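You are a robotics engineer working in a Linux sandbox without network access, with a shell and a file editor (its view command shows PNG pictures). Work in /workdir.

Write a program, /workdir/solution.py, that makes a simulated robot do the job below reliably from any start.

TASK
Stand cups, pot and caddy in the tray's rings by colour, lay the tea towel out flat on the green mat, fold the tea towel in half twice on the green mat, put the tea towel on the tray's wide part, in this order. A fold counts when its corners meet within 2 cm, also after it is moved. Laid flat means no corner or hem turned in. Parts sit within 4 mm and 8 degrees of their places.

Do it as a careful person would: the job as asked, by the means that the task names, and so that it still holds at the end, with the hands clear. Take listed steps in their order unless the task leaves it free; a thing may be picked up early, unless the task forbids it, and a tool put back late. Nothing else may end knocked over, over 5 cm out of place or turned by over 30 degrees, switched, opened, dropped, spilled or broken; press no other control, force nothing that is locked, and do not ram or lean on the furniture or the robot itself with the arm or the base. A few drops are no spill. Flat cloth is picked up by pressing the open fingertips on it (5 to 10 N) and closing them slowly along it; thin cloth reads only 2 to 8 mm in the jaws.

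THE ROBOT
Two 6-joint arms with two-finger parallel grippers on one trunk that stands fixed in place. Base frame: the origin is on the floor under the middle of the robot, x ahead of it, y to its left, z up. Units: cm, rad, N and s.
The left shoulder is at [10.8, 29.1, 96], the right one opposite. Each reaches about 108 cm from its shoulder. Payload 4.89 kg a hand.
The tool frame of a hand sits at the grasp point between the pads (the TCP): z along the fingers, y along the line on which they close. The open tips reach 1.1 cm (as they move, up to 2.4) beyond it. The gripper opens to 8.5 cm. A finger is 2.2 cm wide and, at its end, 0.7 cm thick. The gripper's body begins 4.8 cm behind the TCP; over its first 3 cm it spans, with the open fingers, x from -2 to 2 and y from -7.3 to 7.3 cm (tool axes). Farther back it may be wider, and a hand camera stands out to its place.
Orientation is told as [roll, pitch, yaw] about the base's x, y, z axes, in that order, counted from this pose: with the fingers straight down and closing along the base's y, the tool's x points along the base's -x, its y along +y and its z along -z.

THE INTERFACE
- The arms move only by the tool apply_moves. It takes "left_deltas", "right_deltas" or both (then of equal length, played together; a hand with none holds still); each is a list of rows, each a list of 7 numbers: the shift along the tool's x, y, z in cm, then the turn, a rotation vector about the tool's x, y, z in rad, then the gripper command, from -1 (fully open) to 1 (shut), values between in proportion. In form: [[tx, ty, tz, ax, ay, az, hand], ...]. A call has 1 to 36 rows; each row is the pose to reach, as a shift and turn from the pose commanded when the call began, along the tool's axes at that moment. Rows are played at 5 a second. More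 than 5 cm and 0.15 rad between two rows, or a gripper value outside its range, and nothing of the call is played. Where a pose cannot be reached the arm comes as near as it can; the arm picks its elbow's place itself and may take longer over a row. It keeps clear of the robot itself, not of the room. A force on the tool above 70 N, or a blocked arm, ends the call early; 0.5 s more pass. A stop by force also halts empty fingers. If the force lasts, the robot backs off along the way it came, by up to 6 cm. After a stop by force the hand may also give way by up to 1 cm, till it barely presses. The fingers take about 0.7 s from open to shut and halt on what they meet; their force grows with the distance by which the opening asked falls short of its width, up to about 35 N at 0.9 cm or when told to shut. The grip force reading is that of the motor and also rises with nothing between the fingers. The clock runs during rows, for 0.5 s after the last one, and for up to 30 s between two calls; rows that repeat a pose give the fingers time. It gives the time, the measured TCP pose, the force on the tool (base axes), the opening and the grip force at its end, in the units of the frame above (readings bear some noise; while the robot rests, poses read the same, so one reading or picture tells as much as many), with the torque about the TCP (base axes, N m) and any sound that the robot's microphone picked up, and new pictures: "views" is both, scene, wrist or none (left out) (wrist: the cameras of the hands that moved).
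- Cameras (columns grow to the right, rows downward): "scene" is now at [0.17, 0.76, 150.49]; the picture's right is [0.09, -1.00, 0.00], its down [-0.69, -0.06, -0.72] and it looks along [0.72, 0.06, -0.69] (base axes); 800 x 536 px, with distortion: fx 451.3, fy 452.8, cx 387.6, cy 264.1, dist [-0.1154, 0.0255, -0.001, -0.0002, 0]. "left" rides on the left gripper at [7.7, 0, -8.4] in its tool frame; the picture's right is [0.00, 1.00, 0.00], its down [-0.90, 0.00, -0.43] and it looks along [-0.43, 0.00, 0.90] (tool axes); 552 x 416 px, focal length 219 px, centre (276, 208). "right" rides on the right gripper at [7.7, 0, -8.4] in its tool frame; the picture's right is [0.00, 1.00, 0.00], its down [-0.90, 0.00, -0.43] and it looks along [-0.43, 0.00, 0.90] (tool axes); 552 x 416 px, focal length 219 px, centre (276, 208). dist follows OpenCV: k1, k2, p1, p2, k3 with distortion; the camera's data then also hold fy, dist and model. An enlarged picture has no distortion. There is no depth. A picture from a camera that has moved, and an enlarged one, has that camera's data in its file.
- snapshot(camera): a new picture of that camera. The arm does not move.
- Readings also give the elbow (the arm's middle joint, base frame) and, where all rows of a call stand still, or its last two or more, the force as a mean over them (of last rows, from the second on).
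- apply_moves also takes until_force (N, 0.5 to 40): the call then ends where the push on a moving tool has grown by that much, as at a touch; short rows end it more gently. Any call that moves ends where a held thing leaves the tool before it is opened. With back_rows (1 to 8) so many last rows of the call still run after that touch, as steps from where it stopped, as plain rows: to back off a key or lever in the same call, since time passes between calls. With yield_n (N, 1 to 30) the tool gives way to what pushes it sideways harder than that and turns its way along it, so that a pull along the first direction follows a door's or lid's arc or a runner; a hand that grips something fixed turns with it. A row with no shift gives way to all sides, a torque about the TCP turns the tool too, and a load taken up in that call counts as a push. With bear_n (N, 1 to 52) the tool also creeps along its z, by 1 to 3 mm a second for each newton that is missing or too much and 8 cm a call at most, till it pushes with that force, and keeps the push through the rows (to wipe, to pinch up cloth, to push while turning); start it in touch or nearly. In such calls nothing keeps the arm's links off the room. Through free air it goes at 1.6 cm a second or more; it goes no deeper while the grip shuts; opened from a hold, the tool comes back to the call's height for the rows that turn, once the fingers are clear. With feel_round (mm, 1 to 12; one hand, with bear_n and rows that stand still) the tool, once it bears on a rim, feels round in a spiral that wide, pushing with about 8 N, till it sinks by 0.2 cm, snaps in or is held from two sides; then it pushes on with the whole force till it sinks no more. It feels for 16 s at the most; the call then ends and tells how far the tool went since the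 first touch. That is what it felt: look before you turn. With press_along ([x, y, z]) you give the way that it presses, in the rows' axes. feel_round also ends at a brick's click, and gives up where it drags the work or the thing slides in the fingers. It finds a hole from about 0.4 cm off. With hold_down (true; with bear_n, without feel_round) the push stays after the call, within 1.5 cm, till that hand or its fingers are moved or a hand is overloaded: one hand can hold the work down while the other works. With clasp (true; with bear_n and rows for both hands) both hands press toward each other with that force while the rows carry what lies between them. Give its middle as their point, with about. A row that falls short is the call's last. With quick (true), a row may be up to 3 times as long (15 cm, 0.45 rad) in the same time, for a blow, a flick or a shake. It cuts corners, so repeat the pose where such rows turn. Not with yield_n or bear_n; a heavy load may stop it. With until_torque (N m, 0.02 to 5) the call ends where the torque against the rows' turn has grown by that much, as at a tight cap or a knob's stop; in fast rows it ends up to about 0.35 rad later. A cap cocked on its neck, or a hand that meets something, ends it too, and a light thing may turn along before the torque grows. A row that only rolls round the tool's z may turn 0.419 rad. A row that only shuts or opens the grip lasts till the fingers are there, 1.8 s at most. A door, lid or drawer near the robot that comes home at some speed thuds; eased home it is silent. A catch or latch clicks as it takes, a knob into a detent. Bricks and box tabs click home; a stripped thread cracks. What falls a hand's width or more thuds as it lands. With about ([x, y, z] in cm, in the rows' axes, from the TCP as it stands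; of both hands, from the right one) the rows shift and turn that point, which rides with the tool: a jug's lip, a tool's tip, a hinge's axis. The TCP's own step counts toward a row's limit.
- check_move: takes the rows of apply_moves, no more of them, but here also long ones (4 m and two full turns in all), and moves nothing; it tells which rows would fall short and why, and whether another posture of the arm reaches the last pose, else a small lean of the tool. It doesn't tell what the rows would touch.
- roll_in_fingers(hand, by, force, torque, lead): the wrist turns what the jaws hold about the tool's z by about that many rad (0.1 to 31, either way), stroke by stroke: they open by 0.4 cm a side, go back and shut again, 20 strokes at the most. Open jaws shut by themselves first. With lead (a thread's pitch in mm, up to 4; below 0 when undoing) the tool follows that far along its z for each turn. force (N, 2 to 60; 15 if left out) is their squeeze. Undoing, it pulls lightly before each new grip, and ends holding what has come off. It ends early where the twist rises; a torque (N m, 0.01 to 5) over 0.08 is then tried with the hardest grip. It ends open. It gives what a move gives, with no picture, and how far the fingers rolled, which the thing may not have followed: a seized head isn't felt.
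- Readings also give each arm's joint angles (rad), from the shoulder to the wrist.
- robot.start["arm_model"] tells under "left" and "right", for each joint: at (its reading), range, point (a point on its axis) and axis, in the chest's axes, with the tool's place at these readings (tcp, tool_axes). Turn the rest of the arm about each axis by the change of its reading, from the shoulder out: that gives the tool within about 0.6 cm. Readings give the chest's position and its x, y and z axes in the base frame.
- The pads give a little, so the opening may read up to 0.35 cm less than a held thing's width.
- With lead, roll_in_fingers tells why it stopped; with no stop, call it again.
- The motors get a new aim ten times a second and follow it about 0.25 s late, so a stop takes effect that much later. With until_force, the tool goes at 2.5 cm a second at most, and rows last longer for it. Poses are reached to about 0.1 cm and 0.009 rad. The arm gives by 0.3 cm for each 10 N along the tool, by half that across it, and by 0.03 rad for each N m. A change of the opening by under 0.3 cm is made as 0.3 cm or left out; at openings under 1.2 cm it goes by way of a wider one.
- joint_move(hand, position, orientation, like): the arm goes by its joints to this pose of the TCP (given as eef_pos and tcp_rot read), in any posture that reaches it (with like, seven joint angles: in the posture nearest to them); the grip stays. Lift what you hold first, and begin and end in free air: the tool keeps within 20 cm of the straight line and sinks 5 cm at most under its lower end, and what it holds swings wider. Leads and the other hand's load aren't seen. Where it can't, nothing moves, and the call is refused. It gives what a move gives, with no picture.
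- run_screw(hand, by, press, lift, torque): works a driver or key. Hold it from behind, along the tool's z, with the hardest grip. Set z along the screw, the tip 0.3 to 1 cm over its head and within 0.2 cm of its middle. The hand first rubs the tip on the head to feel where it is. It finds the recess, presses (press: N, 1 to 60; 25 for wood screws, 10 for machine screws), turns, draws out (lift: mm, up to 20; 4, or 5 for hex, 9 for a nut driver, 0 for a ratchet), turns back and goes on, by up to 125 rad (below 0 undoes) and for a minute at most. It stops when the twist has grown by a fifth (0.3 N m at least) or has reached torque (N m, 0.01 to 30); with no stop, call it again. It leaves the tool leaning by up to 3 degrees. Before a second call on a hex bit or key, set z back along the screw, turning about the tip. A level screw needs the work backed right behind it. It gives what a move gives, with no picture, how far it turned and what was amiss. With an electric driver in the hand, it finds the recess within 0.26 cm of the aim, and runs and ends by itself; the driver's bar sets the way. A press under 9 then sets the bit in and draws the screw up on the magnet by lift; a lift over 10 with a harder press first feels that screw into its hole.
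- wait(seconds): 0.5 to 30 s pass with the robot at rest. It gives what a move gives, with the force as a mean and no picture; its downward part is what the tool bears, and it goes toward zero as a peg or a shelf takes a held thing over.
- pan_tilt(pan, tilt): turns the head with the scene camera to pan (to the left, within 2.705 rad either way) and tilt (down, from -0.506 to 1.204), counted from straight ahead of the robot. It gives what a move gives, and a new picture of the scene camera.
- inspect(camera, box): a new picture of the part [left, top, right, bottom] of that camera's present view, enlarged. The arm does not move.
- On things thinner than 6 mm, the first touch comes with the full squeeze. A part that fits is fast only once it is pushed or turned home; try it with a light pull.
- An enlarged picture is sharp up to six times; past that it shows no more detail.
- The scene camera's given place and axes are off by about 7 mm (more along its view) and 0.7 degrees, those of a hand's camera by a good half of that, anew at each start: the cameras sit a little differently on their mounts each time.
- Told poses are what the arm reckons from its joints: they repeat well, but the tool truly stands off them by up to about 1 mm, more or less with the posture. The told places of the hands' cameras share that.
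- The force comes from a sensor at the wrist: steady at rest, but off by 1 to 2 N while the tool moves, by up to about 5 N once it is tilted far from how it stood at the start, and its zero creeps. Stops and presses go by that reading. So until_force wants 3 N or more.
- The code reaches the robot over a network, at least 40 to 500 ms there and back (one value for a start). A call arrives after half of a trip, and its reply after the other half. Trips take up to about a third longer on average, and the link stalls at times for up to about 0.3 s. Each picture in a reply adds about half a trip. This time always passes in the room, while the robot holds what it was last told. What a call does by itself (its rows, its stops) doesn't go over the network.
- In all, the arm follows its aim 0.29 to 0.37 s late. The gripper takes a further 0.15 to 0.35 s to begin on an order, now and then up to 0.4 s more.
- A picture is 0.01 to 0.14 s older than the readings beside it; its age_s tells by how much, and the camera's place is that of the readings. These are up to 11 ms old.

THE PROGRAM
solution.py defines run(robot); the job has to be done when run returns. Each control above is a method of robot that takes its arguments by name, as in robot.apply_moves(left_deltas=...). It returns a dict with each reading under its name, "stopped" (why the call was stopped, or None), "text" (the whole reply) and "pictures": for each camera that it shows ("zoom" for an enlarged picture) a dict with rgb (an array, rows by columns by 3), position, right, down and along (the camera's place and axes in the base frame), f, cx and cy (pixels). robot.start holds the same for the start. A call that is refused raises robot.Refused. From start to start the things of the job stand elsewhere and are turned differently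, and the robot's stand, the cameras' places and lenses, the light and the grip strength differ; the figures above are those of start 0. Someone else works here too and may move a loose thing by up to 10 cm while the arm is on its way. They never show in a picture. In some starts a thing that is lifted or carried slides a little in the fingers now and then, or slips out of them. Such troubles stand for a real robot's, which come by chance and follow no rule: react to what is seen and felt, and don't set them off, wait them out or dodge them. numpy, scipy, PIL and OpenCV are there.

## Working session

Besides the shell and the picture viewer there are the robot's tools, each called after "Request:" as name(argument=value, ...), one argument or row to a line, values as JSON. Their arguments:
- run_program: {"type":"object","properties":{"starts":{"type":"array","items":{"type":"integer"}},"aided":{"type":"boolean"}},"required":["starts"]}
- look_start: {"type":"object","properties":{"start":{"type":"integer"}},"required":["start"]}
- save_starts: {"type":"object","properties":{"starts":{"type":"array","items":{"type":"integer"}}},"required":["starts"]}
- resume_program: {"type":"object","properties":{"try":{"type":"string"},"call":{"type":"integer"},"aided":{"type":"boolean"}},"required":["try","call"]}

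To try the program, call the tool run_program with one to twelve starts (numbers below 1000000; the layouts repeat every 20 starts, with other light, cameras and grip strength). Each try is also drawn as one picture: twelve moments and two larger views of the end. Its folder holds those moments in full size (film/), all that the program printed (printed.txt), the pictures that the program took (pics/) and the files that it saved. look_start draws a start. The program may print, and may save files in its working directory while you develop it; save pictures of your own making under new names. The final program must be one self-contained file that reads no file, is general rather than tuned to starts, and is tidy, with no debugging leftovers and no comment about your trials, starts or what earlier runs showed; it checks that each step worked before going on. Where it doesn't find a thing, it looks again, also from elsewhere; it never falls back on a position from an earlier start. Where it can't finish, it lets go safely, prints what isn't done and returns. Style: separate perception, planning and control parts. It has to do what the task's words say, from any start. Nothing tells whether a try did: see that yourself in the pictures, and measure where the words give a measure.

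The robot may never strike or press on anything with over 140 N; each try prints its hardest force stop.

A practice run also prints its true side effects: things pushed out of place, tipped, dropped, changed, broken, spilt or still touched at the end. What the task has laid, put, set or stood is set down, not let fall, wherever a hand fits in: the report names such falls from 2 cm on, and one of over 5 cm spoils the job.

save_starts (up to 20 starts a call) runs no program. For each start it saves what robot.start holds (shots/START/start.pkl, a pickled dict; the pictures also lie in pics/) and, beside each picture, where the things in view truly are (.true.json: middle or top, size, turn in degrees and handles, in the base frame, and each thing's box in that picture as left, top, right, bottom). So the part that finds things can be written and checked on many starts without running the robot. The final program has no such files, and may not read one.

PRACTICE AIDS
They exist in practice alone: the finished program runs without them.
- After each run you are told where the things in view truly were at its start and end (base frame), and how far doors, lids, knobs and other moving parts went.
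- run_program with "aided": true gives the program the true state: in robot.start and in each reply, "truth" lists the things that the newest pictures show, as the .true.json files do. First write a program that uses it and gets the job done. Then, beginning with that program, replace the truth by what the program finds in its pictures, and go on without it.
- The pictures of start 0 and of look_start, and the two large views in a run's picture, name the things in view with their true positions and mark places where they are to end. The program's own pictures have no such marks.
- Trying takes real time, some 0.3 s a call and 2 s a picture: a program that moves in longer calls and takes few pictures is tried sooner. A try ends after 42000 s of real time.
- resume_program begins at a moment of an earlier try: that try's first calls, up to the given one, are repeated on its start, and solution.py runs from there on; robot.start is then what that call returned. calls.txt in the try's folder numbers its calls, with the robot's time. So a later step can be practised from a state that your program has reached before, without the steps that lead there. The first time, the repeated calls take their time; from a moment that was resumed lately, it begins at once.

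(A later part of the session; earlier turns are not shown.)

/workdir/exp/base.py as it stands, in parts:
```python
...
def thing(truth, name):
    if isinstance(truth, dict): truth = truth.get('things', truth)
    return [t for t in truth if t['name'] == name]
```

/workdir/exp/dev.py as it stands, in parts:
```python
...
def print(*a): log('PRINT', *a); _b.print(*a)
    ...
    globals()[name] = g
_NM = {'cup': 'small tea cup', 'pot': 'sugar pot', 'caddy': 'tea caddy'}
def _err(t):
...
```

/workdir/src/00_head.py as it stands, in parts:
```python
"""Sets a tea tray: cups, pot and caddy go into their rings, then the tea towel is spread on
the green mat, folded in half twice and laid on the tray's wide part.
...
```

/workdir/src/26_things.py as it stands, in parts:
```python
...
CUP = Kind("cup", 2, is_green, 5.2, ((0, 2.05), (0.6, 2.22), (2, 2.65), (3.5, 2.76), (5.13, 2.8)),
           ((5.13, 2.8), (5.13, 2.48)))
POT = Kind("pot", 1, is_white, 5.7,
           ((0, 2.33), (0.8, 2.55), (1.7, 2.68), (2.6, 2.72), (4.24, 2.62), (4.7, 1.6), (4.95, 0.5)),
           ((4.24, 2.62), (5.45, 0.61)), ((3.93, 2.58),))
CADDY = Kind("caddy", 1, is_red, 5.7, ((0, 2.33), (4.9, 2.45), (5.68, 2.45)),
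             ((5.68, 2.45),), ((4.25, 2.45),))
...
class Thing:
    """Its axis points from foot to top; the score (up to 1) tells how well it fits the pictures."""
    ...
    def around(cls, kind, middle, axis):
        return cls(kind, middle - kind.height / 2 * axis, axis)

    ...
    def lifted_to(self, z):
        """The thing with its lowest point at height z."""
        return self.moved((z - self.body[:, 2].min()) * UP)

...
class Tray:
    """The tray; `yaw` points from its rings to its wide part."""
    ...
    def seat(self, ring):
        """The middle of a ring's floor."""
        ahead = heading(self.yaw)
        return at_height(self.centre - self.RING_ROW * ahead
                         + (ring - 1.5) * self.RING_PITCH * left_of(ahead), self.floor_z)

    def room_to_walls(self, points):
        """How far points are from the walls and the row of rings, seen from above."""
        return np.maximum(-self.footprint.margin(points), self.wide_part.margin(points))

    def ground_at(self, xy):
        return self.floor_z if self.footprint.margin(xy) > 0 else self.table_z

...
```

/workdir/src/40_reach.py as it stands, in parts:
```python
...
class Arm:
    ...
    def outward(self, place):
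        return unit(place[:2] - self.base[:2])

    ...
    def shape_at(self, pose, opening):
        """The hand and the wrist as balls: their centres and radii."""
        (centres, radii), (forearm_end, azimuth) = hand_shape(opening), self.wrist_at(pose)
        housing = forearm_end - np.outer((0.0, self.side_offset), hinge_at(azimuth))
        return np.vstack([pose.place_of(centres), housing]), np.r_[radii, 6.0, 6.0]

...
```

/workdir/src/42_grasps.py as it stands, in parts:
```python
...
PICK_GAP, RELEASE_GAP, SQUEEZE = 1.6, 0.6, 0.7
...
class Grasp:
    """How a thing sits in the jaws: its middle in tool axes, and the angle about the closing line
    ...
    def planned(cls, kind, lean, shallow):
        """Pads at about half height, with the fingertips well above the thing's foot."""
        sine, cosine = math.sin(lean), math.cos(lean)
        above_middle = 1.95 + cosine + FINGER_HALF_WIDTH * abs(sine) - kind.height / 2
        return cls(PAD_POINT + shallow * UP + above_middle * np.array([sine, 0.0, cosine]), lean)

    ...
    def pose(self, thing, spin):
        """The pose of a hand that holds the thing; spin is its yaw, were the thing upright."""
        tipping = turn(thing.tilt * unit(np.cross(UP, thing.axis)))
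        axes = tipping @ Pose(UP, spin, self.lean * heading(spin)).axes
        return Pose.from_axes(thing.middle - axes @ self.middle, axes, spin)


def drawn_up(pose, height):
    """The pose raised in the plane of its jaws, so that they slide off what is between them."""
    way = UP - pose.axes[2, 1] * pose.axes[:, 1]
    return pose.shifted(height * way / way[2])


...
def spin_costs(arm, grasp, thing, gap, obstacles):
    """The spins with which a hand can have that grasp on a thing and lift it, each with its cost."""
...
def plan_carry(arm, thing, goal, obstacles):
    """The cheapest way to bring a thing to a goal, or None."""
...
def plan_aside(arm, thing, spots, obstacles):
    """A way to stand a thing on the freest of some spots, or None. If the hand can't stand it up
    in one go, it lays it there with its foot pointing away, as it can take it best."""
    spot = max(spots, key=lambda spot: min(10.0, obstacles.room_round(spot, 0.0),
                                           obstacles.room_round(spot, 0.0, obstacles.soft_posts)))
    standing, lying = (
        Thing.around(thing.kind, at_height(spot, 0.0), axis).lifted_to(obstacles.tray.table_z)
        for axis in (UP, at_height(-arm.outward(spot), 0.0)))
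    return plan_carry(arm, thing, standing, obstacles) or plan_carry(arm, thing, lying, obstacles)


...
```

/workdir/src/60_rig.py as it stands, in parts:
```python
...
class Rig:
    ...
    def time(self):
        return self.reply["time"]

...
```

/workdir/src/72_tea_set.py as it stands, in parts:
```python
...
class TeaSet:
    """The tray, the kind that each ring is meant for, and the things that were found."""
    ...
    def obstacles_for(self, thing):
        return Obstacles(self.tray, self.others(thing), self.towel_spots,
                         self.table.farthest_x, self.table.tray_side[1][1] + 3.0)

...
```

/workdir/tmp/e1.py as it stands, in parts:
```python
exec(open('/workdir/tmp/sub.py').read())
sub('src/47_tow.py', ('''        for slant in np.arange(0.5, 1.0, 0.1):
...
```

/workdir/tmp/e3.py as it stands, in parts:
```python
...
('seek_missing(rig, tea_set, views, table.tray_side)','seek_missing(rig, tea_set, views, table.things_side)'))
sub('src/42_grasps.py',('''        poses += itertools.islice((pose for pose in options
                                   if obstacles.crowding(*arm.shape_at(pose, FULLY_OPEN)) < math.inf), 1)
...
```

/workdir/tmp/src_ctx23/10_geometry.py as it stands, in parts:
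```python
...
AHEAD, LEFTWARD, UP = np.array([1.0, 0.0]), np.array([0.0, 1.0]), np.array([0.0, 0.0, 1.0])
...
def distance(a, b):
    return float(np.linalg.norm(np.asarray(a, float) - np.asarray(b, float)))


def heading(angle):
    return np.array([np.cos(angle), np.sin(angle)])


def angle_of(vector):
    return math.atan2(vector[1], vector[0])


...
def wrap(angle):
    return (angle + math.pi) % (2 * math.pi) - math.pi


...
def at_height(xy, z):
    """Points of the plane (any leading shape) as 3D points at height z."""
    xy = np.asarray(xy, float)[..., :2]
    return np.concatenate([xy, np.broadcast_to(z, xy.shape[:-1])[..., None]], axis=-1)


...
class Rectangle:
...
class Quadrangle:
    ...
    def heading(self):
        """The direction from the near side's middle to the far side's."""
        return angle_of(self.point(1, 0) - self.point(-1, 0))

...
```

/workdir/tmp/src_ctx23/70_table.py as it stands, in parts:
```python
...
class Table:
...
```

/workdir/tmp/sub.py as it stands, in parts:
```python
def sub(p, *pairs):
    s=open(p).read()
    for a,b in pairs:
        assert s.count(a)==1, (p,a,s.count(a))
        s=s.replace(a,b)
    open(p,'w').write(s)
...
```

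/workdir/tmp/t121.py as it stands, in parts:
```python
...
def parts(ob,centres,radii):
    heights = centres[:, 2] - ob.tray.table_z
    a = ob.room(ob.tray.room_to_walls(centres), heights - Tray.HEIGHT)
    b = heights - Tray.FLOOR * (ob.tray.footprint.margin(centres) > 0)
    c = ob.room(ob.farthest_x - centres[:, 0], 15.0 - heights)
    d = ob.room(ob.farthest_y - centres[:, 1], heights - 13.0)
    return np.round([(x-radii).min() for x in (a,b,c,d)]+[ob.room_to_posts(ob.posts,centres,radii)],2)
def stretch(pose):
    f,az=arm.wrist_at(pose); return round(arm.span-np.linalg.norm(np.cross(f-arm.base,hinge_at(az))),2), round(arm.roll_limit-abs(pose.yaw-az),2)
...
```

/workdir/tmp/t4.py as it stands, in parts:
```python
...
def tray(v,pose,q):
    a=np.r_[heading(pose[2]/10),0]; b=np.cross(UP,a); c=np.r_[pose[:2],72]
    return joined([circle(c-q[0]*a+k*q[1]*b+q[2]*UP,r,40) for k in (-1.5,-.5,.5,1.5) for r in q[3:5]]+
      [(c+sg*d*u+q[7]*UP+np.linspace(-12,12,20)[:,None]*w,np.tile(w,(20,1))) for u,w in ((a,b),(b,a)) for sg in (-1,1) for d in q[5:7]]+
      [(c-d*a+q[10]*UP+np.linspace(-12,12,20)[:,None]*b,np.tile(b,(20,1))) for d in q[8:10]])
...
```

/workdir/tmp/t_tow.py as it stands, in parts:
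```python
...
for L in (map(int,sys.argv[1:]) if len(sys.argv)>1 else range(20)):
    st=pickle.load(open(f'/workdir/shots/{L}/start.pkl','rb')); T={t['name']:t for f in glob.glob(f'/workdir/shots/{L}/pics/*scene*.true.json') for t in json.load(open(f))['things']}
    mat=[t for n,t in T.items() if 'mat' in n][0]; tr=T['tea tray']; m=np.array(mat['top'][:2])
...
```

```bash
cd /workdir; for s in 14 74; do echo == $s; grep -E "plan_carry|PRINT|STAGE|survey" runs/054_start$s/log.txt | cut -c1-260; done; echo == 237;  grep -E "plan_carry|PRINT|STAGE|survey|find_" runs/054_start237/log.txt | cut -c1-300 | head -30
```

```text
== 14
STAGE seat_tea_set after call 22
   > survey_tea_set cup [70.    8.48 74.65] tilt 0 az 0 sc 0.79 err [-0.   -0.12  0.05] tilt 0 | cup [100.77   7.9   74.65] tilt 0 az 0 sc 0.72 err [-0.03 -0.1   0.05] tilt 0 | pot [60.63  8.49 74.9 ] tilt 0 az 0 sc 0.63 err [-0.07 -0.21  0.1 ] tilt 0 | caddy 
   > plan_carry ('caddy', array([83.38, 11.94, 74.9 ]), array([108.71,  25.08,  75.5 ]), 0.0, array([ 1.52,  0.7 , -0.47, -0.47]))
   > plan_carry ('pot', array([60.63,  8.49, 74.9 ]), array([107.85,  31.81,  75.5 ]), 0.0, array([ 1.73,  0.7 , -0.63, -0.63]))
   > plan_carry ('cup', array([70.  ,  8.48, 74.65]), array([106.91,  38.54,  75.25]), 0.0, array([ 1.74,  0.6 , -0.63, -0.63]))
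   > plan_carry ('cup', array([100.77,   7.9 ,  74.65]), array([106.91,  38.54,  75.25]), 0.0, array([ 1.74,  0.6 , -0.63, -0.63]))
   > plan_carry ('cup', array([100.77,   7.9 ,  74.65]), array([105.97,  45.3 ,  75.25]), 0.0, array([ 1.82,  0.6 , -0.63, -0.63]))
   > survey_tea_set cup [105.9   45.44  75.25] tilt 0 az 0 sc 0.73 err [ 0.   -0.06  0.05] tilt 0 | cup [107.42  38.78  75.25] tilt 0 az 0 sc 0.71 err [ 0.42 -0.02  0.05] tilt 0 | pot [107.75  31.91  75.5 ] tilt 0 az 0 sc 0.65 err [ 0.05 -0.09  0.1 ] tilt 0 | 
   > plan_carry ('cup', array([107.42,  38.78,  75.25]), array([106.87,  38.57,  75.25]), 0.0, None)
STAGE make_way after call 83
   > plan_carry ('cup', array([107.42,  38.78,  75.25]), array([67.97,  0.6 , 74.65]), 0.0, array([ 3.34,  0.7 , -0.79, -0.79]))
   > survey_tea_set cup [67.66  0.85 74.65] tilt 0 az 0 sc 0.85 err [ 0.06 -0.15  0.05] tilt 0 | cup [105.9   45.44  75.25] tilt 0 az 0 sc 0.85 err [ 0.   -0.06  0.05] tilt 0 | pot [107.73  31.9   75.5 ] tilt 0 az 0 sc 0.71 err [ 0.03 -0.1   0.1 ] tilt 0 | cad
   > plan_carry ('cup', array([67.66,  0.85, 74.65]), array([106.81,  38.57,  75.25]), 0.0, None)
STAGE make_way after call 99
   > plan_carry ('pot', array([107.73,  31.9 ,  75.5 ]), array([83.97,  0.6 , 74.9 ]), 0.0, array([ 1.71,  0.7 , -0.63, -0.63]))
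   > survey_tea_set cup [67.65  0.84 74.65] tilt 0 az 0 sc 0.86 err [ 0.05 -0.16  0.05] tilt 0 | cup [106.27  45.57  75.25] tilt 0 az 0 sc 0.75 err [0.37 0.07 0.05] tilt 0 | pot [83.7   0.65 74.9 ] tilt 0 az 0 sc 0.83 err [ 0.1  -0.15  0.1 ] tilt 0 | caddy [10
   > plan_carry ('cup', array([67.65,  0.84, 74.65]), array([106.78,  38.56,  75.25]), 0.0, array([2.24, 0.6 , 0.63, 0.63]))
   > plan_carry ('cup', array([106.27,  45.57,  75.25]), array([106.78,  38.56,  75.25]), 0.0, array([1.19, 0.5 , 0.  , 0.  ]))
   > plan_carry ('pot', array([83.7 ,  0.65, 74.9 ]), array([107.78,  31.87,  75.5 ]), 0.0, None)
STAGE make_way after call 127
   > plan_carry ('caddy', array([109.04,  25.2 ,  75.5 ]), array([75.97, -5.4 , 74.9 ]), 0.0, array([1.56, 0.7 , 0.  , 0.79]))
   > survey_tea_set cup [67.65  0.86 74.65] tilt 0 az 0 sc 0.88 err [ 0.05 -0.14  0.05] tilt 0 | cup [107.13  38.79  75.25] tilt 0 az 0 sc 0.72 err [0.43 0.09 0.05] tilt 0 | pot [83.72  0.62 74.9 ] tilt 0 az 0 sc 0.83 err [ 0.12 -0.18  0.1 ] tilt 0 | caddy [76
   > plan_carry ('pot', array([83.72,  0.62, 74.9 ]), array([107.75,  31.84,  75.5 ]), 0.0, array([ 2.44,  0.6 , -0.94,  0.16]))
   > plan_carry ('caddy', array([76.09, -5.47, 74.9 ]), array([108.81,  25.11,  75.5 ]), 0.0, array([2.39, 0.7 , 0.  , 0.16]))
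   > plan_carry ('cup', array([67.65,  0.86, 74.65]), array([105.98,  45.35,  75.25]), 0.0, array([ 1.83,  0.6 , -0.63, -0.63]))
   > survey_tea_set cup [106.09  45.53  75.25] tilt 0 az 0 sc 0.84 err [ 0.19 -0.07  0.05] tilt 0 | cup [107.16  38.86  75.25] tilt 0 az 0 sc 0.80 err [ 0.36 -0.04  0.05] tilt 0 | pot [107.8   32.03  75.5 ] tilt 0 az 0 sc 0.67 err [-0.   -0.07  0.1 ] tilt 0 | 
PRINT Done.
STAGE withdraw after call 187
== 74
STAGE seat_tea_set after call 22
   > survey_tea_set cup [69.88  8.67 74.69] tilt 0 az 0 sc 0.78 err [-0.12  0.07  0.09] tilt 0 | cup [100.7    8.15  74.69] tilt 0 az 0 sc 0.74 err [-0.1   0.15  0.09] tilt 0 | pot [60.53  8.65 74.94] tilt 0 az 0 sc 0.65 err [-0.17 -0.05  0.14] tilt 0 | caddy 
   > plan_carry ('caddy', array([83.24, 12.17, 74.94]), array([108.56,  25.34,  75.54]), 0.0, array([ 1.52,  0.7 , -0.47, -0.47]))
   > plan_carry ('pot', array([60.53,  8.65, 74.94]), array([107.62,  31.94,  75.54]), 0.0, array([ 1.73,  0.7 , -0.63, -0.63]))
   > plan_carry ('cup', array([69.88,  8.67, 74.69]), array([106.69,  38.68,  75.29]), 0.0, array([ 1.74,  0.6 , -0.63, -0.63]))
   > plan_carry ('cup', array([100.7 ,   8.15,  74.69]), array([106.69,  38.68,  75.29]), 0.0, array([ 1.74,  0.6 , -0.63, -0.63]))
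   > plan_carry ('cup', array([100.7 ,   8.15,  74.69]), array([105.76,  45.43,  75.29]), 0.0, array([ 1.81,  0.6 , -0.63, -0.63]))
   > survey_tea_set cup [107.23  38.87  75.29] tilt 0 az 0 sc 0.70 err [0.33 0.27 0.09] tilt 0 | cup [105.87  45.75  75.29] tilt 0 az 0 sc 0.62 err [-0.23  0.15  0.09] tilt 0 | pot [107.62  32.16  75.54] tilt 0 az 0 sc 0.68 err [-0.08  0.16  0.14] tilt 0 | cad
   > plan_carry ('cup', array([107.23,  38.87,  75.29]), array([106.77,  38.82,  75.29]), 0.0, None)
STAGE make_way after call 82
   > plan_carry ('cup', array([107.23,  38.87,  75.29]), array([67.9 ,  0.83, 74.69]), 0.0, array([ 3.34,  0.7 , -0.79, -0.79]))
   > survey_tea_set cup [67.93  0.73 74.69] tilt 0 az 0 sc 0.86 err [-0.07  0.03  0.09] tilt 0 | cup [105.8   45.79  75.29] tilt 0 az 0 sc 0.82 err [-0.2   0.19  0.09] tilt 0 | pot [107.61  32.16  75.54] tilt 0 az 0 sc 0.69 err [-0.09  0.16  0.14] tilt 0 | cad
   > plan_carry ('cup', array([67.93,  0.73, 74.69]), array([106.73,  38.81,  75.29]), 0.0, None)
STAGE make_way after call 98
   > plan_carry ('pot', array([107.61,  32.16,  75.54]), array([83.9 ,  0.83, 74.94]), 0.0, array([ 1.63,  0.7 , -0.63, -0.63]))
   > survey_tea_set cup [67.92  0.73 74.69] tilt 0 az 0 sc 0.88 err [-0.08  0.03  0.09] tilt 0 | cup [106.16  45.89  75.29] tilt 0 az 0 sc 0.69 err [0.16 0.29 0.09] tilt 0 | pot [83.99  0.84 74.94] tilt 0 az 0 sc 0.87 err [-0.01  0.04  0.14] tilt 0 | caddy [10
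   > plan_carry ('cup', array([67.92,  0.73, 74.69]), array([106.71,  38.81,  75.29]), 0.0, array([2.07, 0.5 , 0.16, 0.16]))
   > plan_carry ('cup', array([106.16,  45.89,  75.29]), array([106.71,  38.81,  75.29]), 0.0, array([1.19, 0.5 , 0.  , 0.  ]))
   > plan_carry ('pot', array([83.99,  0.84, 74.94]), array([107.71,  31.9 ,  75.54]), 0.0, None)
STAGE make_way after call 126
   > plan_carry ('cup', array([106.74,  38.63,  75.29]), array([75.9 , -5.17, 74.69]), 0.0, array([1.19, 0.5 , 0.  , 0.  ]))
   > survey_tea_set cup [67.93  0.72 74.69] tilt 0 az 0 sc 0.90 err [-0.07  0.02  0.09] tilt 0 | cup [76.08 -5.18 74.69] tilt 0 az 0 sc 0.85 err [-0.02  0.02  0.09] tilt 0 | pot [83.99  0.82 74.94] tilt 0 az 0 sc 0.84 err [-0.01  0.02  0.14] tilt 0 | caddy [10
   > plan_carry ('pot', array([83.99,  0.82, 74.94]), array([107.64,  32.08,  75.54]), 0.0, array([ 1.65,  0.7 , -0.94, -0.63]))
   > plan_carry ('cup', array([67.93,  0.72, 74.69]), array([106.66,  38.7 ,  75.29]), 0.0, array([ 1.74,  0.6 , -0.63, -0.63]))
   > plan_carry ('cup', array([76.08, -5.18, 74.69]), array([106.66,  38.7 ,  75.29]), 0.0, array([ 1.82,  0.6 ,  0.  , -0.63]))
   > plan_carry ('cup', array([76.08, -5.18, 74.69]), array([105.74,  45.43,  75.29]), 0.0, array([ 1.76,  0.5 , -0.63, -0.63]))
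   > survey_tea_set cup [106.83  39.02  75.29] tilt 0 az 0 sc 0.82 err [0.03 0.22 0.09] tilt 0 | cup [105.74  45.78  75.29] tilt 0 az 0 sc 0.81 err [-0.16  0.18  0.09] tilt 0 | pot [107.55  32.17  75.54] tilt 0 az 0 sc 0.71 err [-0.15  0.17  0.14] tilt 0 | cad
PRINT Done.
STAGE withdraw after call 186
== 237
STAGE seat_tea_set after call 22
   > survey_tea_set cup [70.46  5.37 74.66] tilt 0 az 0 sc 0.81 err [-0.04  0.07  0.06] tilt 0 | cup [90.52  3.42 74.66] tilt 0 az 0 sc 0.79 err [0.02 0.02 0.06] tilt 0 | pot [62.71  5.69 74.91] tilt 0 az 0 sc 0.72 err [0.01 0.09 0.11] tilt 0 | caddy [81.07  3.53 74.91] tilt 0 az 0 sc 0.86 err [-0.1
   > plan_carry ('caddy', array([81.07,  3.53, 74.91]), array([106.29,  34.26,  75.51]), 0.0, array([1.24, 0.5 , 0.47, 0.31]))
PRINT Looking again: stopped in row 14 (left hand): the held thing left the tool; the commanded pose is now the measured one.
   > find_pose (3, 'caddy [105.56  24.69  75.12] tilt 91 az -20 sc 0.72 err [ 0.06 -0.01  0.02] tilt 89')
   > find_pose (3, 'caddy [106.25  34.17  75.51] tilt 0 az 0 sc 0.08 err [0.75 9.47 0.41] tilt 89')
   > find_pose (3, 'caddy [110.26  24.22  75.51] tilt 0 az 0 sc -0.02 err [ 4.76 -0.48  0.41] tilt 89')
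   > find_likely caddy [105.56  24.69  75.12] tilt 91 az -20 sc 0.72 err [ 0.06 -0.01  0.02] tilt 89
   > find_pose (6, 'caddy [105.55  24.67  75.13] tilt 91 az -21 sc 0.77 err [ 0.05 -0.03  0.03] tilt 89')
   > survey_tea_set cup [70.49  5.37 74.66] tilt 0 az 0 sc 0.82 err [-0.01  0.07  0.06] tilt 0 | cup [90.52  3.44 74.66] tilt 0 az 0 sc 0.81 err [0.02 0.04 0.06] tilt 0 | pot [62.73  5.69 74.91] tilt 0 az 0 sc 0.65 err [0.03 0.09 0.11] tilt 0 | caddy [105.55  24.67  75.13] tilt 91 az -21 sc 0.77 err
   > plan_carry ('caddy', array([105.55,  24.67,  75.13]), array([106.32,  34.3 ,  75.51]), 0.0, None)
STAGE make_way after call 47
   > plan_carry ('caddy', array([105.55,  24.67,  75.13]), array([ 67.96, -10.16,  74.91]), 0.0, None)
   > plan_carry ('caddy', array([105.55,  24.67,  75.13]), array([ 67.96, -10.16,  74.51]), 1.6, None)
PRINT Looking again: no caddy was found within reach.
   > find_pose (3, 'caddy [99.78 33.19 75.51] tilt 0 az 0 sc 0.14 err [-5.72  8.49  0.41] tilt 89')
   > find_pose (3, 'caddy [105.13  24.59  75.45] tilt 88 az -22 sc 0.77 err [-0.37 -0.11  0.35] tilt 89')
   > find_pose (3, 'caddy [103.74  33.38  75.51] tilt 0 az 0 sc 0.03 err [-1.76  8.68  0.41] tilt 89')
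   > find_pose (3, 'caddy [101.57  26.56  75.51] tilt 0 az 0 sc 0.04 err [-3.93  1.86  0.41] tilt 89')
   > find_pose (3, 'caddy [109.66  24.56  75.51] tilt 0 az 0 sc 0.02 err [ 4.16 -0.14  0.41] tilt 89')
   > find_likely caddy [105.13  24.59  75.45] tilt 88 az -22 sc 0.77 err [-0.37 -0.11  0.35] tilt 89
   > find_pose (6, 'caddy [105.49  24.64  75.18] tilt 91 az -21 sc 0.79 err [-0.01 -0.06  0.08] tilt 89')
   > survey_tea_set cup [70.52  5.34 74.66] tilt 0 az 0 sc 0.80 err [0.02 0.04 0.06] tilt 0 | cup [90.53  3.41 74.66] tilt 0 az 0 sc 0.78 err [0.03 0.01 0.06] tilt 0 | pot [62.72  5.64 74.91] tilt 0 az 0 sc 0.72 err [0.02 0.04 0.11] tilt 0 | caddy [105.49  24.64  75.18] tilt 91 az -21 sc 0.79 err [-
   > plan_carry ('caddy', array([105.49,  24.64,  75.18]), array([106.3 ,  34.24,  75.51]), 0.0, None)
STAGE make_way after call 61
   > plan_carry ('caddy', array([105.49,  24.64,  75.18]), array([ 67.96, -10.16,  74.91]), 0.0, None)
   > plan_carry ('caddy', array([105.49,  24.64,  75.18]), array([ 67.96, -10.16,  74.51]), 1.6, None)
PRINT Looking again: no caddy was found within reach.
   > find_pose (3, 'caddy [105.18  33.94  75.51] tilt 0 az 0 sc 0.03 err [-0.32  9.24  0.41] tilt 89')
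   > find_pose (3, 'caddy [105.87  24.82  74.9 ] tilt 88 az -21 sc 0.74 err [ 0.37  0.12 -0.2 ] tilt 89')
```

View /workdir/runs/054_start237/film.png

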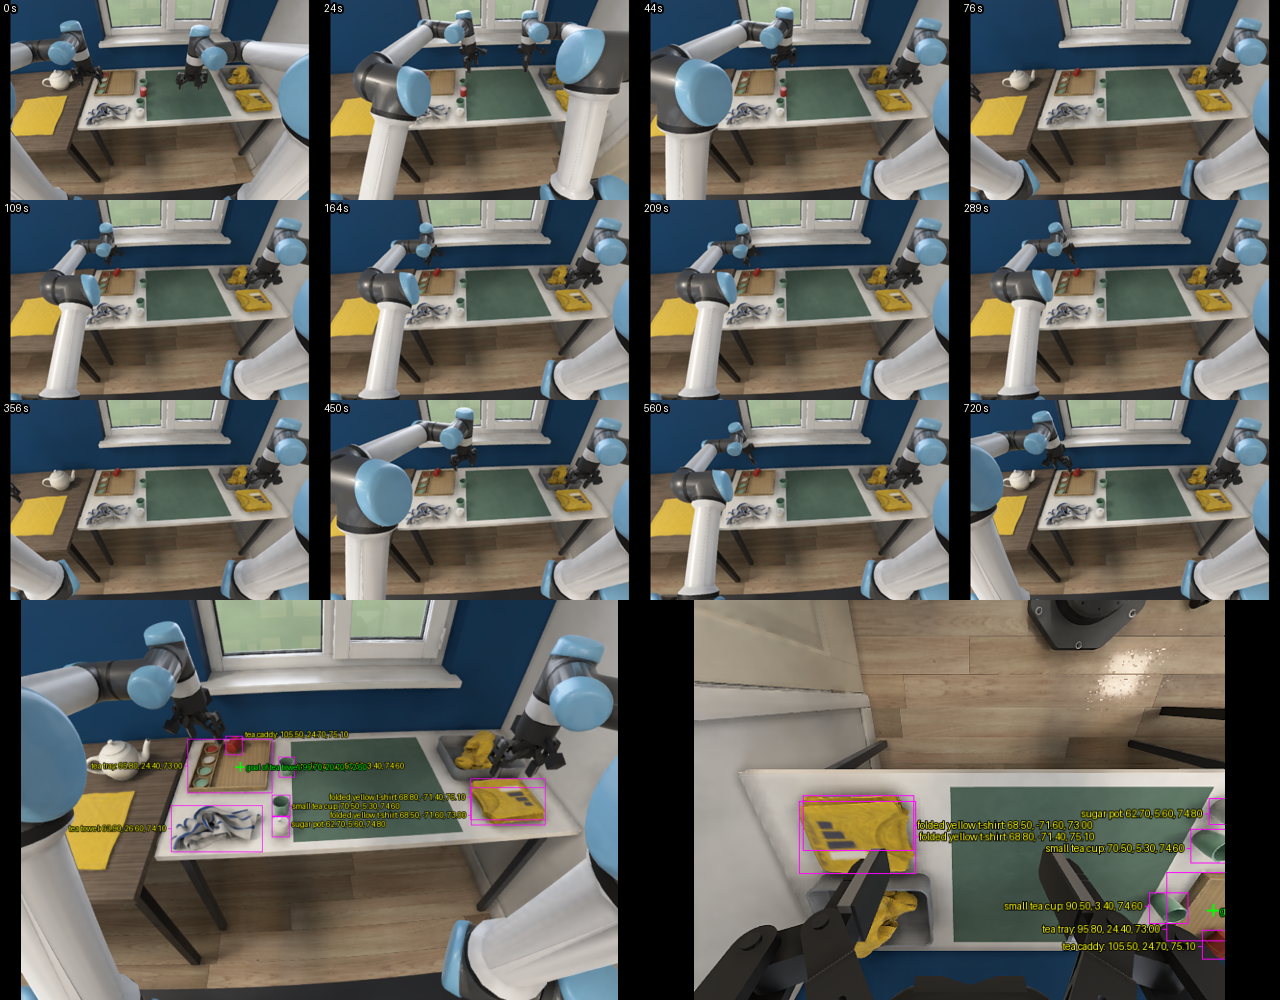

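```bash
cd /workdir
cat > tmp/t123.py <<'E'
exec(open('/workdir/tmp/t121.py').read().split('for dx')[0])
m=np.array((84,-25.2)); table=Table(72.03,Rectangle(m,LEFTWARD,54,52),m[0]-29); tray=Tray(np.array((95.8,24.4)),math.radians(-92),72.03)
ts=TeaSet(table,tray,[CUP]*4,[],np.zeros((0,2)))
cad=Thing.around(CADDY,np.array([105.55,24.67,75.13]),at_height(heading(math.radians(-21)),0.0))
ts.things=[cad,Thing(POT,np.array([62.7,5.6,72.03]),UP),Thing(CUP,np.array([70.5,5.3,72.03]),UP),Thing(CUP,np.array([90.5,3.4,72.03]),UP)]
ob=ts.obstacles_for(cad)
spot=np.array([67.96,-10.16]); lying=Thing.around(CADDY,at_height(spot,0.0),at_height(-arm.outward(spot),0.0)).lifted_to(72.03)
for lean in np.arange(-2.6,2.61,0.1):
    g=Grasp.planned(CADDY,lean,0.0)
    a=[round(s,2) for s,c in spin_costs(arm,g,cad,PICK_GAP,ob)]; b=[round(s,2) for s,c in spin_costs(arm,g,lying,RELEASE_GAP,ob)]
    if a or b: print(round(lean,1),a,b)
for lean in (1.9,2.0,2.1,2.2,2.3,-2.0,-2.1,-2.2):
  g=Grasp.planned(CADDY,lean,0.0)
  for spin in (math.radians(-21),math.radians(159),math.radians(-201)):
    p=g.pose(cad,spin); print(lean,round(spin,2),p.lean,parts(ob,*arm.shape_at(p,4.9+1.6)),stretch(p),stretch(drawn_up(p,6.6)))
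E
python3 tmp/t123.py; sed -n 150,290p src/26_things.py
```

```text
-2.6 [np.float64(2.78), np.float64(2.93)] []
-2.5 [np.float64(2.78), np.float64(2.93)] []
-2.4 [np.float64(2.78), np.float64(2.93)] []
-2.3 [np.float64(2.93)] []
-1.9 [] [np.float64(-0.86), np.float64(-0.7), np.float64(-0.54)]
-1.8 [] [np.float64(-0.86), np.float64(-0.7), np.float64(-0.54)]
-1.7 [] [np.float64(-1.01), np.float64(-0.86), np.float64(-0.7), np.float64(-0.54), np.float64(-0.39)]
-1.6 [] [np.float64(-1.01), np.float64(-0.86), np.float64(-0.7), np.float64(-0.54), np.float64(-0.39)]
-1.5 [] [np.float64(-1.01), np.float64(-0.86), np.float64(-0.7), np.float64(-0.54), np.float64(-0.39)]
-1.4 [] [np.float64(-0.86), np.float64(-0.7), np.float64(-0.54)]
-1.3 [] [np.float64(-0.86), np.float64(-0.7), np.float64(-0.54)]
-1.2 [] [np.float64(-0.86), np.float64(-0.7), np.float64(-0.54)]
-1.1 [] [np.float64(-0.86), np.float64(-0.7), np.float64(-0.54)]
-1.0 [] [np.float64(-0.86), np.float64(-0.7), np.float64(-0.54)]
-0.9 [] [np.float64(-0.86), np.float64(-0.7), np.float64(-0.54)]
-0.8 [] [np.float64(-0.86), np.float64(-0.7), np.float64(-0.54)]
-0.7 [] [np.float64(-0.7)]
0.6 [] [np.float64(2.28)]
1.5 [] [np.float64(2.76)]
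1.6 [] [np.float64(2.76)]
1.7 [] [np.float64(2.76)]
2.0 [np.float64(-0.21)] []
2.1 [np.float64(-0.52), np.float64(-0.37), np.float64(-0.21)] []
2.2 [np.float64(-0.52), np.float64(-0.37), np.float64(-0.21)] []
2.3 [np.float64(-0.52), np.float64(-0.37), np.float64(-0.21)] []
1.9 -0.37 [ 0.31 -0.12] [ 1.46  1.39  1.05  9.9  16.49] (np.float64(-0.71), 2.55) (np.float64(-0.96), 2.55)
1.9 2.78 [ 2.63 -1.01] [ -3.81 -30.31  10.83   5.86  15.44] (np.float64(-30.41), 0.12) (np.float64(-27.77), 0.12)
1.9 -3.51 [ 2.63 -1.01] [ -3.81 -30.31  10.83   5.86  15.44] (np.float64(-30.41), -0.59) (np.float64(-27.77), -0.59)
2.0 -0.37 [ 0.4  -0.15] [ 1.46  1.32  2.26  8.11 16.29] (np.float64(1.37), 2.54) (np.float64(1.26), 2.54)
2.0 2.78 [ 2.53 -0.97] [ -4.26 -30.26  10.76   4.88  15.33] (np.float64(-27.9), 0.13) (np.float64(-25.19), 0.13)
2.0 -3.51 [ 2.53 -0.97] [ -4.26 -30.26  10.76   4.88  15.33] (np.float64(-27.9), -0.6) (np.float64(-25.19), -0.6)
2.1 -0.37 [ 0.49 -0.19] [ 1.45  1.26  3.46  6.29 16.12] (np.float64(3.22), 2.53) (np.float64(3.28), 2.53)
2.1 2.78 [ 2.44 -0.94] [ -5.1  -29.96  10.7    3.95  15.27] (np.float64(-25.29), 0.14) (np.float64(-22.54), 0.14)
2.1 -3.51 [ 2.44 -0.94] [ -5.1  -29.96  10.7    3.95  15.27] (np.float64(-25.29), -0.61) (np.float64(-22.54), -0.61)
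2.2 -0.37 [ 0.59 -0.23] [ 1.45  1.21  4.65  4.54 15.97] (np.float64(4.79), 2.52) (np.float64(5.04), 2.52)
2.2 2.78 [ 2.35 -0.9 ] [ -5.89 -29.4   10.66   3.07  15.27] (np.float64(-22.62), 0.15) (np.float64(-19.83), 0.15)
2.2 -3.51 [ 2.35 -0.9 ] [ -5.89 -29.4   10.66   3.07  15.27] (np.float64(-22.62), -0.62) (np.float64(-19.83), -0.62)
2.3 -0.37 [ 0.68 -0.26] [ 0.91  1.18  5.82  3.03 15.85] (np.float64(6.05), 2.51) (np.float64(6.51), 2.51)
2.3 2.78 [ 2.25 -0.86] [ -6.62 -28.59  10.62   2.26  15.27] (np.float64(-19.9), 0.16) (np.float64(-17.08), 0.16)
2.3 -3.51 [ 2.25 -0.86] [ -6.62 -28.59  10.62   2.26  15.27] (np.float64(-19.9), -0.63) (np.float64(-17.08), -0.63)
-2.0 -0.37 [ 2.53 -0.97] [ -4.26 -30.26  10.76   4.88  15.33] (np.float64(-27.9), 2.54) (np.float64(-25.19), 2.54)
-2.0 2.78 [ 0.4  -0.15] [ 1.46  1.32 -3.47  8.11 16.29] (np.float64(1.37), 0.13) (np.float64(1.26), 0.13)
-2.0 -3.51 [ 0.4  -0.15] [ 1.46  1.32 -3.47  8.11 16.29] (np.float64(1.37), -0.6) (np.float64(1.26), -0.6)
-2.1 -0.37 [ 2.44 -0.94] [ -5.1  -29.96  10.7    3.95  15.27] (np.float64(-25.29), 2.53) (np.float64(-22.54), 2.53)
-2.1 2.78 [ 0.49 -0.19] [ 1.45  1.26 -2.63  6.29 16.12] (np.float64(3.22), 0.14) (np.float64(3.28), 0.14)
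-2.1 -3.51 [ 0.49 -0.19] [ 1.45  1.26 -2.63  6.29 16.12] (np.float64(3.22), -0.61) (np.float64(3.28), -0.61)
-2.2 -0.37 [ 2.35 -0.9 ] [ -5.89 -29.4   10.66   3.07  15.27] (np.float64(-22.62), 2.52) (np.float64(-19.83), 2.52)
-2.2 2.78 [ 0.59 -0.23] [ 1.45  1.21 -1.3   4.54 15.97] (np.float64(4.79), 0.15) (np.float64(5.04), 0.15)
-2.2 -3.51 [ 0.59 -0.23] [ 1.45  1.21 -1.3   4.54 15.97] (np.float64(4.79), -0.62) (np.float64(5.04), -0.62)
            hidden |= near & (share > 0)
    return hidden


def refine_tray(views, tray, things=(), reach=0.8):
    """The tray's exact pose near a guess, and how well it fits (0 to 1)."""
    def posed(pose):
        return Tray(pose[:2], pose[2] / 10, tray.table_z)

    def outline_in(view, pose):
        points, tangents = posed(pose).outline()
        shown = ~hidden_by(view, points, things) & view.project(points)[1]
        return points[shown], tangents[shown]

    def moved(points, pose, change):
        pivot = at_height(pose[:2], 0.0)
        return (points - pivot) @ turn(change[2] / 10 * UP).T + pivot + at_height(change, 0.0)

    def best_near(edge_maps, pose, span, step):
        shifts, options = square_of_shifts(span, step), []
        for twist in np.arange(-span, span + step / 2, step):
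            scores = best_agreement(edge_maps, lambda view: outline_in(view, pose + twist * UP),
                                    shifts)
            options.append((scores.max(), pose + shifts[np.argmax(scores)] + twist * UP))
        return max(options, key=lambda option: option[0])

    edge_maps = [Edges(view, at_height(tray.centre, tray.table_z), 0.05) for view in views]
    pose = best_near(edge_maps, np.r_[tray.centre, 10 * tray.yaw], reach, 0.1)[1]
    pose = fit_outline(edge_maps, outline_in, moved, pose, (0.18, 0.12))
    return posed(pose), best_near(edge_maps, pose, 0.0, 1.0)[0]


def find_tray(views, low, high, z):
    """The tray within a region, or None."""
    tops = [TopView(view, low, high, z + 1.2, 0.5) for view in views]
    wood = np.mean([np.float32(is_wood(top.rgb) & top.seen) for top in tops], axis=0)
    inside, around = disc(27), disc(42) - np.pad(disc(36), 6)
    density = (cv2.filter2D(wood, -1, inside / inside.sum(), borderType=cv2.BORDER_CONSTANT)
               - cv2.filter2D(wood, -1, around / around.sum(), borderType=cv2.BORDER_CONSTANT) / 2)
    centre = tops[0].place(np.unravel_index(np.argmax(density), density.shape))
    edge_maps = [Edges(view, at_height(centre, z), 0.4) for view in views]
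    shifts, options = square_of_shifts(6.0, 0.5), []
    for yaw in np.radians(np.arange(0, 360, 3)):
        outline = Tray(centre, yaw, z).outline(fine=False)
        scores = best_agreement(edge_maps, lambda view: outline, shifts)
        options.append((scores.max(), Tray(centre + shifts[np.argmax(scores), :2], yaw, z)))
    tray, fit = refine_tray(views, max(options, key=lambda option: option[0])[1])
    return tray if fit > 0.35 else None


def ring_kinds(views, tray):
    """The kind of thing whose colour each ring's floor has; None if they don't make the set."""
    votes = np.zeros((4, len(KINDS)))
    for view, ring in itertools.product(views, range(4)):
        colours, seen = view.sample(view.rgb, tray.seat(ring) + square_of_shifts(1.0, 0.5))
        votes[ring] += [(kind.has_colour(colours) & seen).sum() for kind in KINDS]
    kinds = [KINDS[index] for index in np.argmax(votes, axis=1)]
    return kinds if all(kinds.count(kind) == kind.count for kind in KINDS) else None


def colour_share(views, thing, shifts=np.zeros((1, 3))):
    """How much of a thing's flank has its kind's colour in the views, for each shift of it."""
    matching, shown = np.zeros(len(shifts)), np.zeros(len(shifts))
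    for view in views:
        aside = unit(np.cross(thing.axis, view.position - thing.middle))
        spots = np.array([thing.foot + 1.6 * np.cross(aside, thing.axis) + step * aside + z * thing.axis
                          for step in (-1.2, 0.0, 1.2) for z in (2.0, 3.3)])
        colours, seen = view.sample(view.rgb, spots[:, None] + shifts)
        matching += (thing.kind.has_colour(colours) & seen).sum(axis=0)
        shown += seen.sum(axis=0)
    return matching / np.maximum(shown, 6)


def colour_fill(views, thing):
    """How much of the inside of a thing's outline has its kind's colour in the views."""
    matching, shown = 0, 0
    for view in views:
        rim = silhouette(view, thing.body, 24)[0]
        spots = np.vstack([thing.middle, 0.85 * rim + 0.15 * thing.middle])
        colours, seen = view.sample(view.rgb, spots)
        matching, shown = matching + (thing.kind.has_colour(colours) & seen).sum(), shown + seen.sum()
    return matching / max(shown, 24)


def best_shifted(edge_maps, thing, shifts):
    """The thing at that of the shifts at which it fits best."""
    scores = best_agreement(edge_maps, thing.outline, shifts)
    return replace(thing.moved(shifts[np.argmax(scores)]), score=float(scores.max()))


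def by_score(things):
    return sorted(things, key=lambda thing: -thing.score)


def fit_thing(edge_maps, thing, freedoms, reaches):
    """Fits a thing to the edges by motions that combine the freedoms (rows of shift and turn)."""
    def posed(amounts):
        return thing.moved(*np.split(amounts @ freedoms, 2))

    def moved(points, amounts, change):
        middle, (shift, rotation) = posed(amounts).middle, np.split(change @ freedoms, 2)
        return middle + shift + (points - middle) @ turn(rotation).T

    amounts = fit_outline(edge_maps, lambda view, amounts: posed(amounts).outline(view), moved,
                          np.zeros(len(freedoms)), reaches)
    return best_shifted(edge_maps, posed(amounts), np.zeros((1, 3)))


def refine_place(views, thing, reach):
    """A thing's exact place near a guess that has its height and its axis right."""
    edge_maps = [Edges(view, thing.foot, 0.06) for view in views]
    return fit_thing(edge_maps, best_shifted(edge_maps, thing, square_of_shifts(reach, 0.1)),
                     np.eye(6)[:2], (0.2, 0.12))


def refine_pose(edge_maps, thing):
    """A thing's exact place and axis near a guess."""
    return fit_thing(edge_maps, thing, np.diag([1, 1, 1, 0.3, 0.3, 0.3]), (0.3, 0.2, 0.12))


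def find_pose(views, rough, tray):
    """The exact pose, whichever way up, of a thing whose middle is roughly known.

    Its score is lowered if its colour doesn't fill its outline or if it can't be resting there.
    """
    def judged(thing):
        clearance = thing.body[:, 2].min() - tray.ground_at(thing.middle)
        belief = min(colour_fill(views, thing) / 0.75, 1.0) * (-0.8 < clearance < 3.5)
        return replace(thing, score=thing.score * belief)

    coarse, fine = ([Edges(view, rough.middle, grain) for view in views] for grain in (0.18, 0.06))
    shifts = square_of_shifts(1.2, 0.4, (-0.8, -0.4, 0.0, 0.4, 0.8))
    guesses = by_score(best_shifted(coarse, Thing.around(rough.kind, rough.middle, axis), shifts)
                       for axis in directions(200))[:5]
    guesses += [best_shifted(coarse, Thing.around(rough.kind, guess.middle, -guess.axis), shifts)
                for guess in guesses[:2]]
    best = by_score(judged(refine_pose(fine, guess)) for guess in guesses)[0]
    return judged(settled(views, best, tray))


def refine_held(view, meant, closing):
```

```bash
cd /workdir; sed -n 312,400p src/26_things.py; ls tmp/t8*.py tmp/t9*.py | tr '\n' ' '; grep -l plan_aside tmp/*.py
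```

```text
def search_poses(views, models, shifts, region, tray):
    """Rough poses in a region at which any of the models fits, the likeliest first.

    The models rest at the origin; they are tried at the shifts round the points of a grid.
    """
    (low, high), block, found = region, np.ptp(shifts[:, 0]), []
    edge_maps = [Edges(view, at_height((low + high) / 2, tray.table_z), 0.22) for view in views]
    for xy in itertools.product(*(np.arange(a + block / 2, b, block) for a, b in zip(low, high))):
        for model in models:
            thing = model.moved(at_height(xy, tray.ground_at(xy)))
            likely = shifts[colour_share(views, thing, shifts) > 0.45]
            if len(likely):
                found.append(best_shifted(edge_maps, thing, likely))
    return apart(found)[:models[0].kind.count + 4]


def apart(things):
    """The things by falling score, without those that overlap a better one."""
    kept = []
    for thing in by_score(things):
        if not thing.overlaps(kept):
            kept.append(thing)
    return kept


def settled(views, thing, tray):
    """The thing exactly upright on the ground, unless the views plainly show that it leans."""
    foot = at_height(thing.middle, tray.ground_at(thing.middle))
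    upright = refine_place(views, Thing(thing.kind, foot, UP), 0.8)
    leans = thing.tilt > 0.13 and thing.score > upright.score + 0.05 + 0.06 * min(thing.tilt, 1.2)
    return thing if leans else upright


def fit_leaning(views, upright):
    """The best fit for a thing that seems upright if it were leaning, as it does on a rim."""
    edge_maps = [Edges(view, upright.middle, 0.06) for view in views]
    leans = [tilt * at_height(heading(step * math.pi / 5), 0.0)
             for tilt in (0.2, 0.33) for step in range(10)]
    shifts = square_of_shifts(0.8, 0.1, (0.2, 0.4, 0.6))
    guesses = by_score(best_shifted(edge_maps, upright.moved(0.0, lean), shifts) for lean in leans)
    return by_score(refine_pose(edge_maps, guess) for guess in guesses[:2])[0]


def find_standing(views, region, tray):
    """The cups, pot and caddy that are plainly seen standing in a region."""
    roughs = [rough for kind in KINDS for rough in search_poses(
        views, [Thing(kind, np.zeros(3), UP)], square_of_shifts(2.4, 0.3), region, tray)]
    found = apart(refine_place(views, rough, 0.8) for rough in roughs)
    found = [settled(views, fit_leaning(views, thing), tray) for thing in found if thing.score > 0.45]
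    found = [thing for thing in by_score(found) if thing.score > 0.52 and thing.tilt < 0.3]
    return [thing for kind in KINDS
            for thing in [other for other in found if other.kind is kind][:kind.count]]


def find_likely(views, kind, region, tray, known):
    """Poses, whichever way up, in which a missing thing may be; the likeliest first."""
    models = [Thing.around(kind, kind.radius * UP, axis) for axis in (UP, *directions(36)[2:18])]
    roughs = search_poses(views, models, square_of_shifts(3.2, 0.4, (0.0, 0.8)), region, tray)
    found = [find_pose(views, rough, tray) for rough in roughs if not rough.overlaps(known)]
    return [thing for thing in apart(found) if thing.score > 0.3 and not thing.overlaps(known)]
tmp/t8.py tmp/t80.py tmp/t81.py tmp/t82.py tmp/t83.py tmp/t84.py tmp/t85.py tmp/t86.py tmp/t87.py tmp/t88.py tmp/t89.py tmp/t9.py tmp/t90.py tmp/t91.py tmp/t92.py tmp/t93.py tmp/t94.py tmp/t95.py tmp/t96.py tmp/t97.py tmp/t98.py tmp/t99.py tmp/solution_v1.py
tmp/t88.py
```

```bash
cd /workdir; python3 - <<'E'
exec(open('/workdir/tmp/sub.py').read())
sub('src/42_grasps.py',
('''    in one go, it lays it there with its foot pointing away, as it can take it best."""''',
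'''    in one go, it lays it there, with its foot pointing away if it can, as it can take it best."""'''),
('''    standing, lying = (
        Thing.around(thing.kind, at_height(spot, 0.0), axis).lifted_to(obstacles.tray.table_z)
        for axis in (UP, at_height(-arm.outward(spot), 0.0)))
    return plan_carry(arm, thing, standing, obstacles) or plan_carry(arm, thing, lying, obstacles)
''','''    axes = [UP] + [at_height(-heading(angle_of(arm.outward(spot)) + step * math.pi / 4), 0.0)
                   for step in sorted(range(-3, 5), key=abs)]
    goals = (Thing.around(thing.kind, at_height(spot, 0.0), axis).lifted_to(obstacles.tray.table_z)
             for axis in axes)
    return next(filter(None, (plan_carry(arm, thing, goal, obstacles) for goal in goals)), None)
'''))
E
cat > tmp/t124.py <<'E'
exec(open('/workdir/tmp/t121.py').read().split('for dx')[0])
import collections
rng=np.random.default_rng(int(sys.argv[1])); N=int(sys.argv[2]); sys.argv=sys.argv[:1]; out=collections.Counter()
def layout(L):
    T={}
    for f in glob.glob(f'/workdir/shots/{L}/pics/*scene*.true.json'):
        for t in json.load(open(f))['things']: T.setdefault(t['name'],[]).append(t)
    mat=[t for n,t in T.items() if 'mat' in n][0][0]; tr=T['tea tray'][0]
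    table=Table(72.03,Rectangle(np.array(mat['top'][:2]),LEFTWARD,54,52),mat['top'][0]-29); tray=Tray(np.array(tr['centre'][:2]),math.radians(tr['yaw']),72.03)
    things=[Thing(k,np.array([*t['centre'][:2],72.03]),UP) for k,n in ((CUP,'small tea cup'),(POT,'sugar pot'),(CADDY,'tea caddy')) for t in T.get(n,[])]
    return table,tray,things
for n in range(N):
    L=int(rng.integers(20)); table,tray,things=layout(L)
    if len(things)<4: continue
    th=things[rng.integers(4)]; ring=int(rng.integers(4)); seat=tray.seat(ring)
    for _ in range(200):
        xy=th.foot[:2]+rng.uniform(0.1,1.1)*(seat[:2]-th.foot[:2])+rng.normal(0,4,2)
        new=Thing.around(th.kind,at_height(xy,0.0),at_height(heading(rng.uniform(-math.pi,math.pi)),0.0)).lifted_to(tray.ground_at(xy))
        if tray.room_to_walls(new.body).min()>-0.5 and tray.room_to_walls(xy)>2 and all(distance(xy,o.foot[:2])>6 for o in things if o is not th) and xy[0]<table.mat.centre[0]+27: break
    things[things.index(th)]=new; ts=TeaSet(table,tray,[CUP]*4,things,np.zeros((0,2))); ob=ts.obstacles_for(new)
    spots=np.array([table.near_x, table.left_y]) + list(itertools.product((10, 18, 26), (-6, -12)))
    t0=time.time(); seq=[]; cur=new
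    for k in range(4):
        c=plan_aside(arm,cur,spots,ob)
        if c is None: seq.append('X'); break
        cur=c.goal
        if cur.tilt<0.1: seq.append('up'); break
        seq.append(round(wrap(angle_of(-cur.axis)-angle_of(arm.outward(cur.middle))),1))
    out[tuple(seq)]+=1
    if seq[-1]!='up' or len(seq)>2: print(L,th.kind.name,new.middle,'az',round(math.degrees(angle_of(new.axis))),seq,round(time.time()-t0),flush=True)
print(out)
E
(timeout 560 python3 tmp/t124.py 1 70 > tmp/o1.txt 2>&1 &) ; timeout 560 python3 tmp/t124.py 2 70; sleep 5; cat tmp/o1.txt
```

```text
12 cup [109.66  20.31  74.83] az 103 ['X'] 8
Counter({('up',): 59, (0.0, 'up'): 10, ('X',): 1})
4 cup [109.75  19.75  74.83] az 84 ['X'] 8
```

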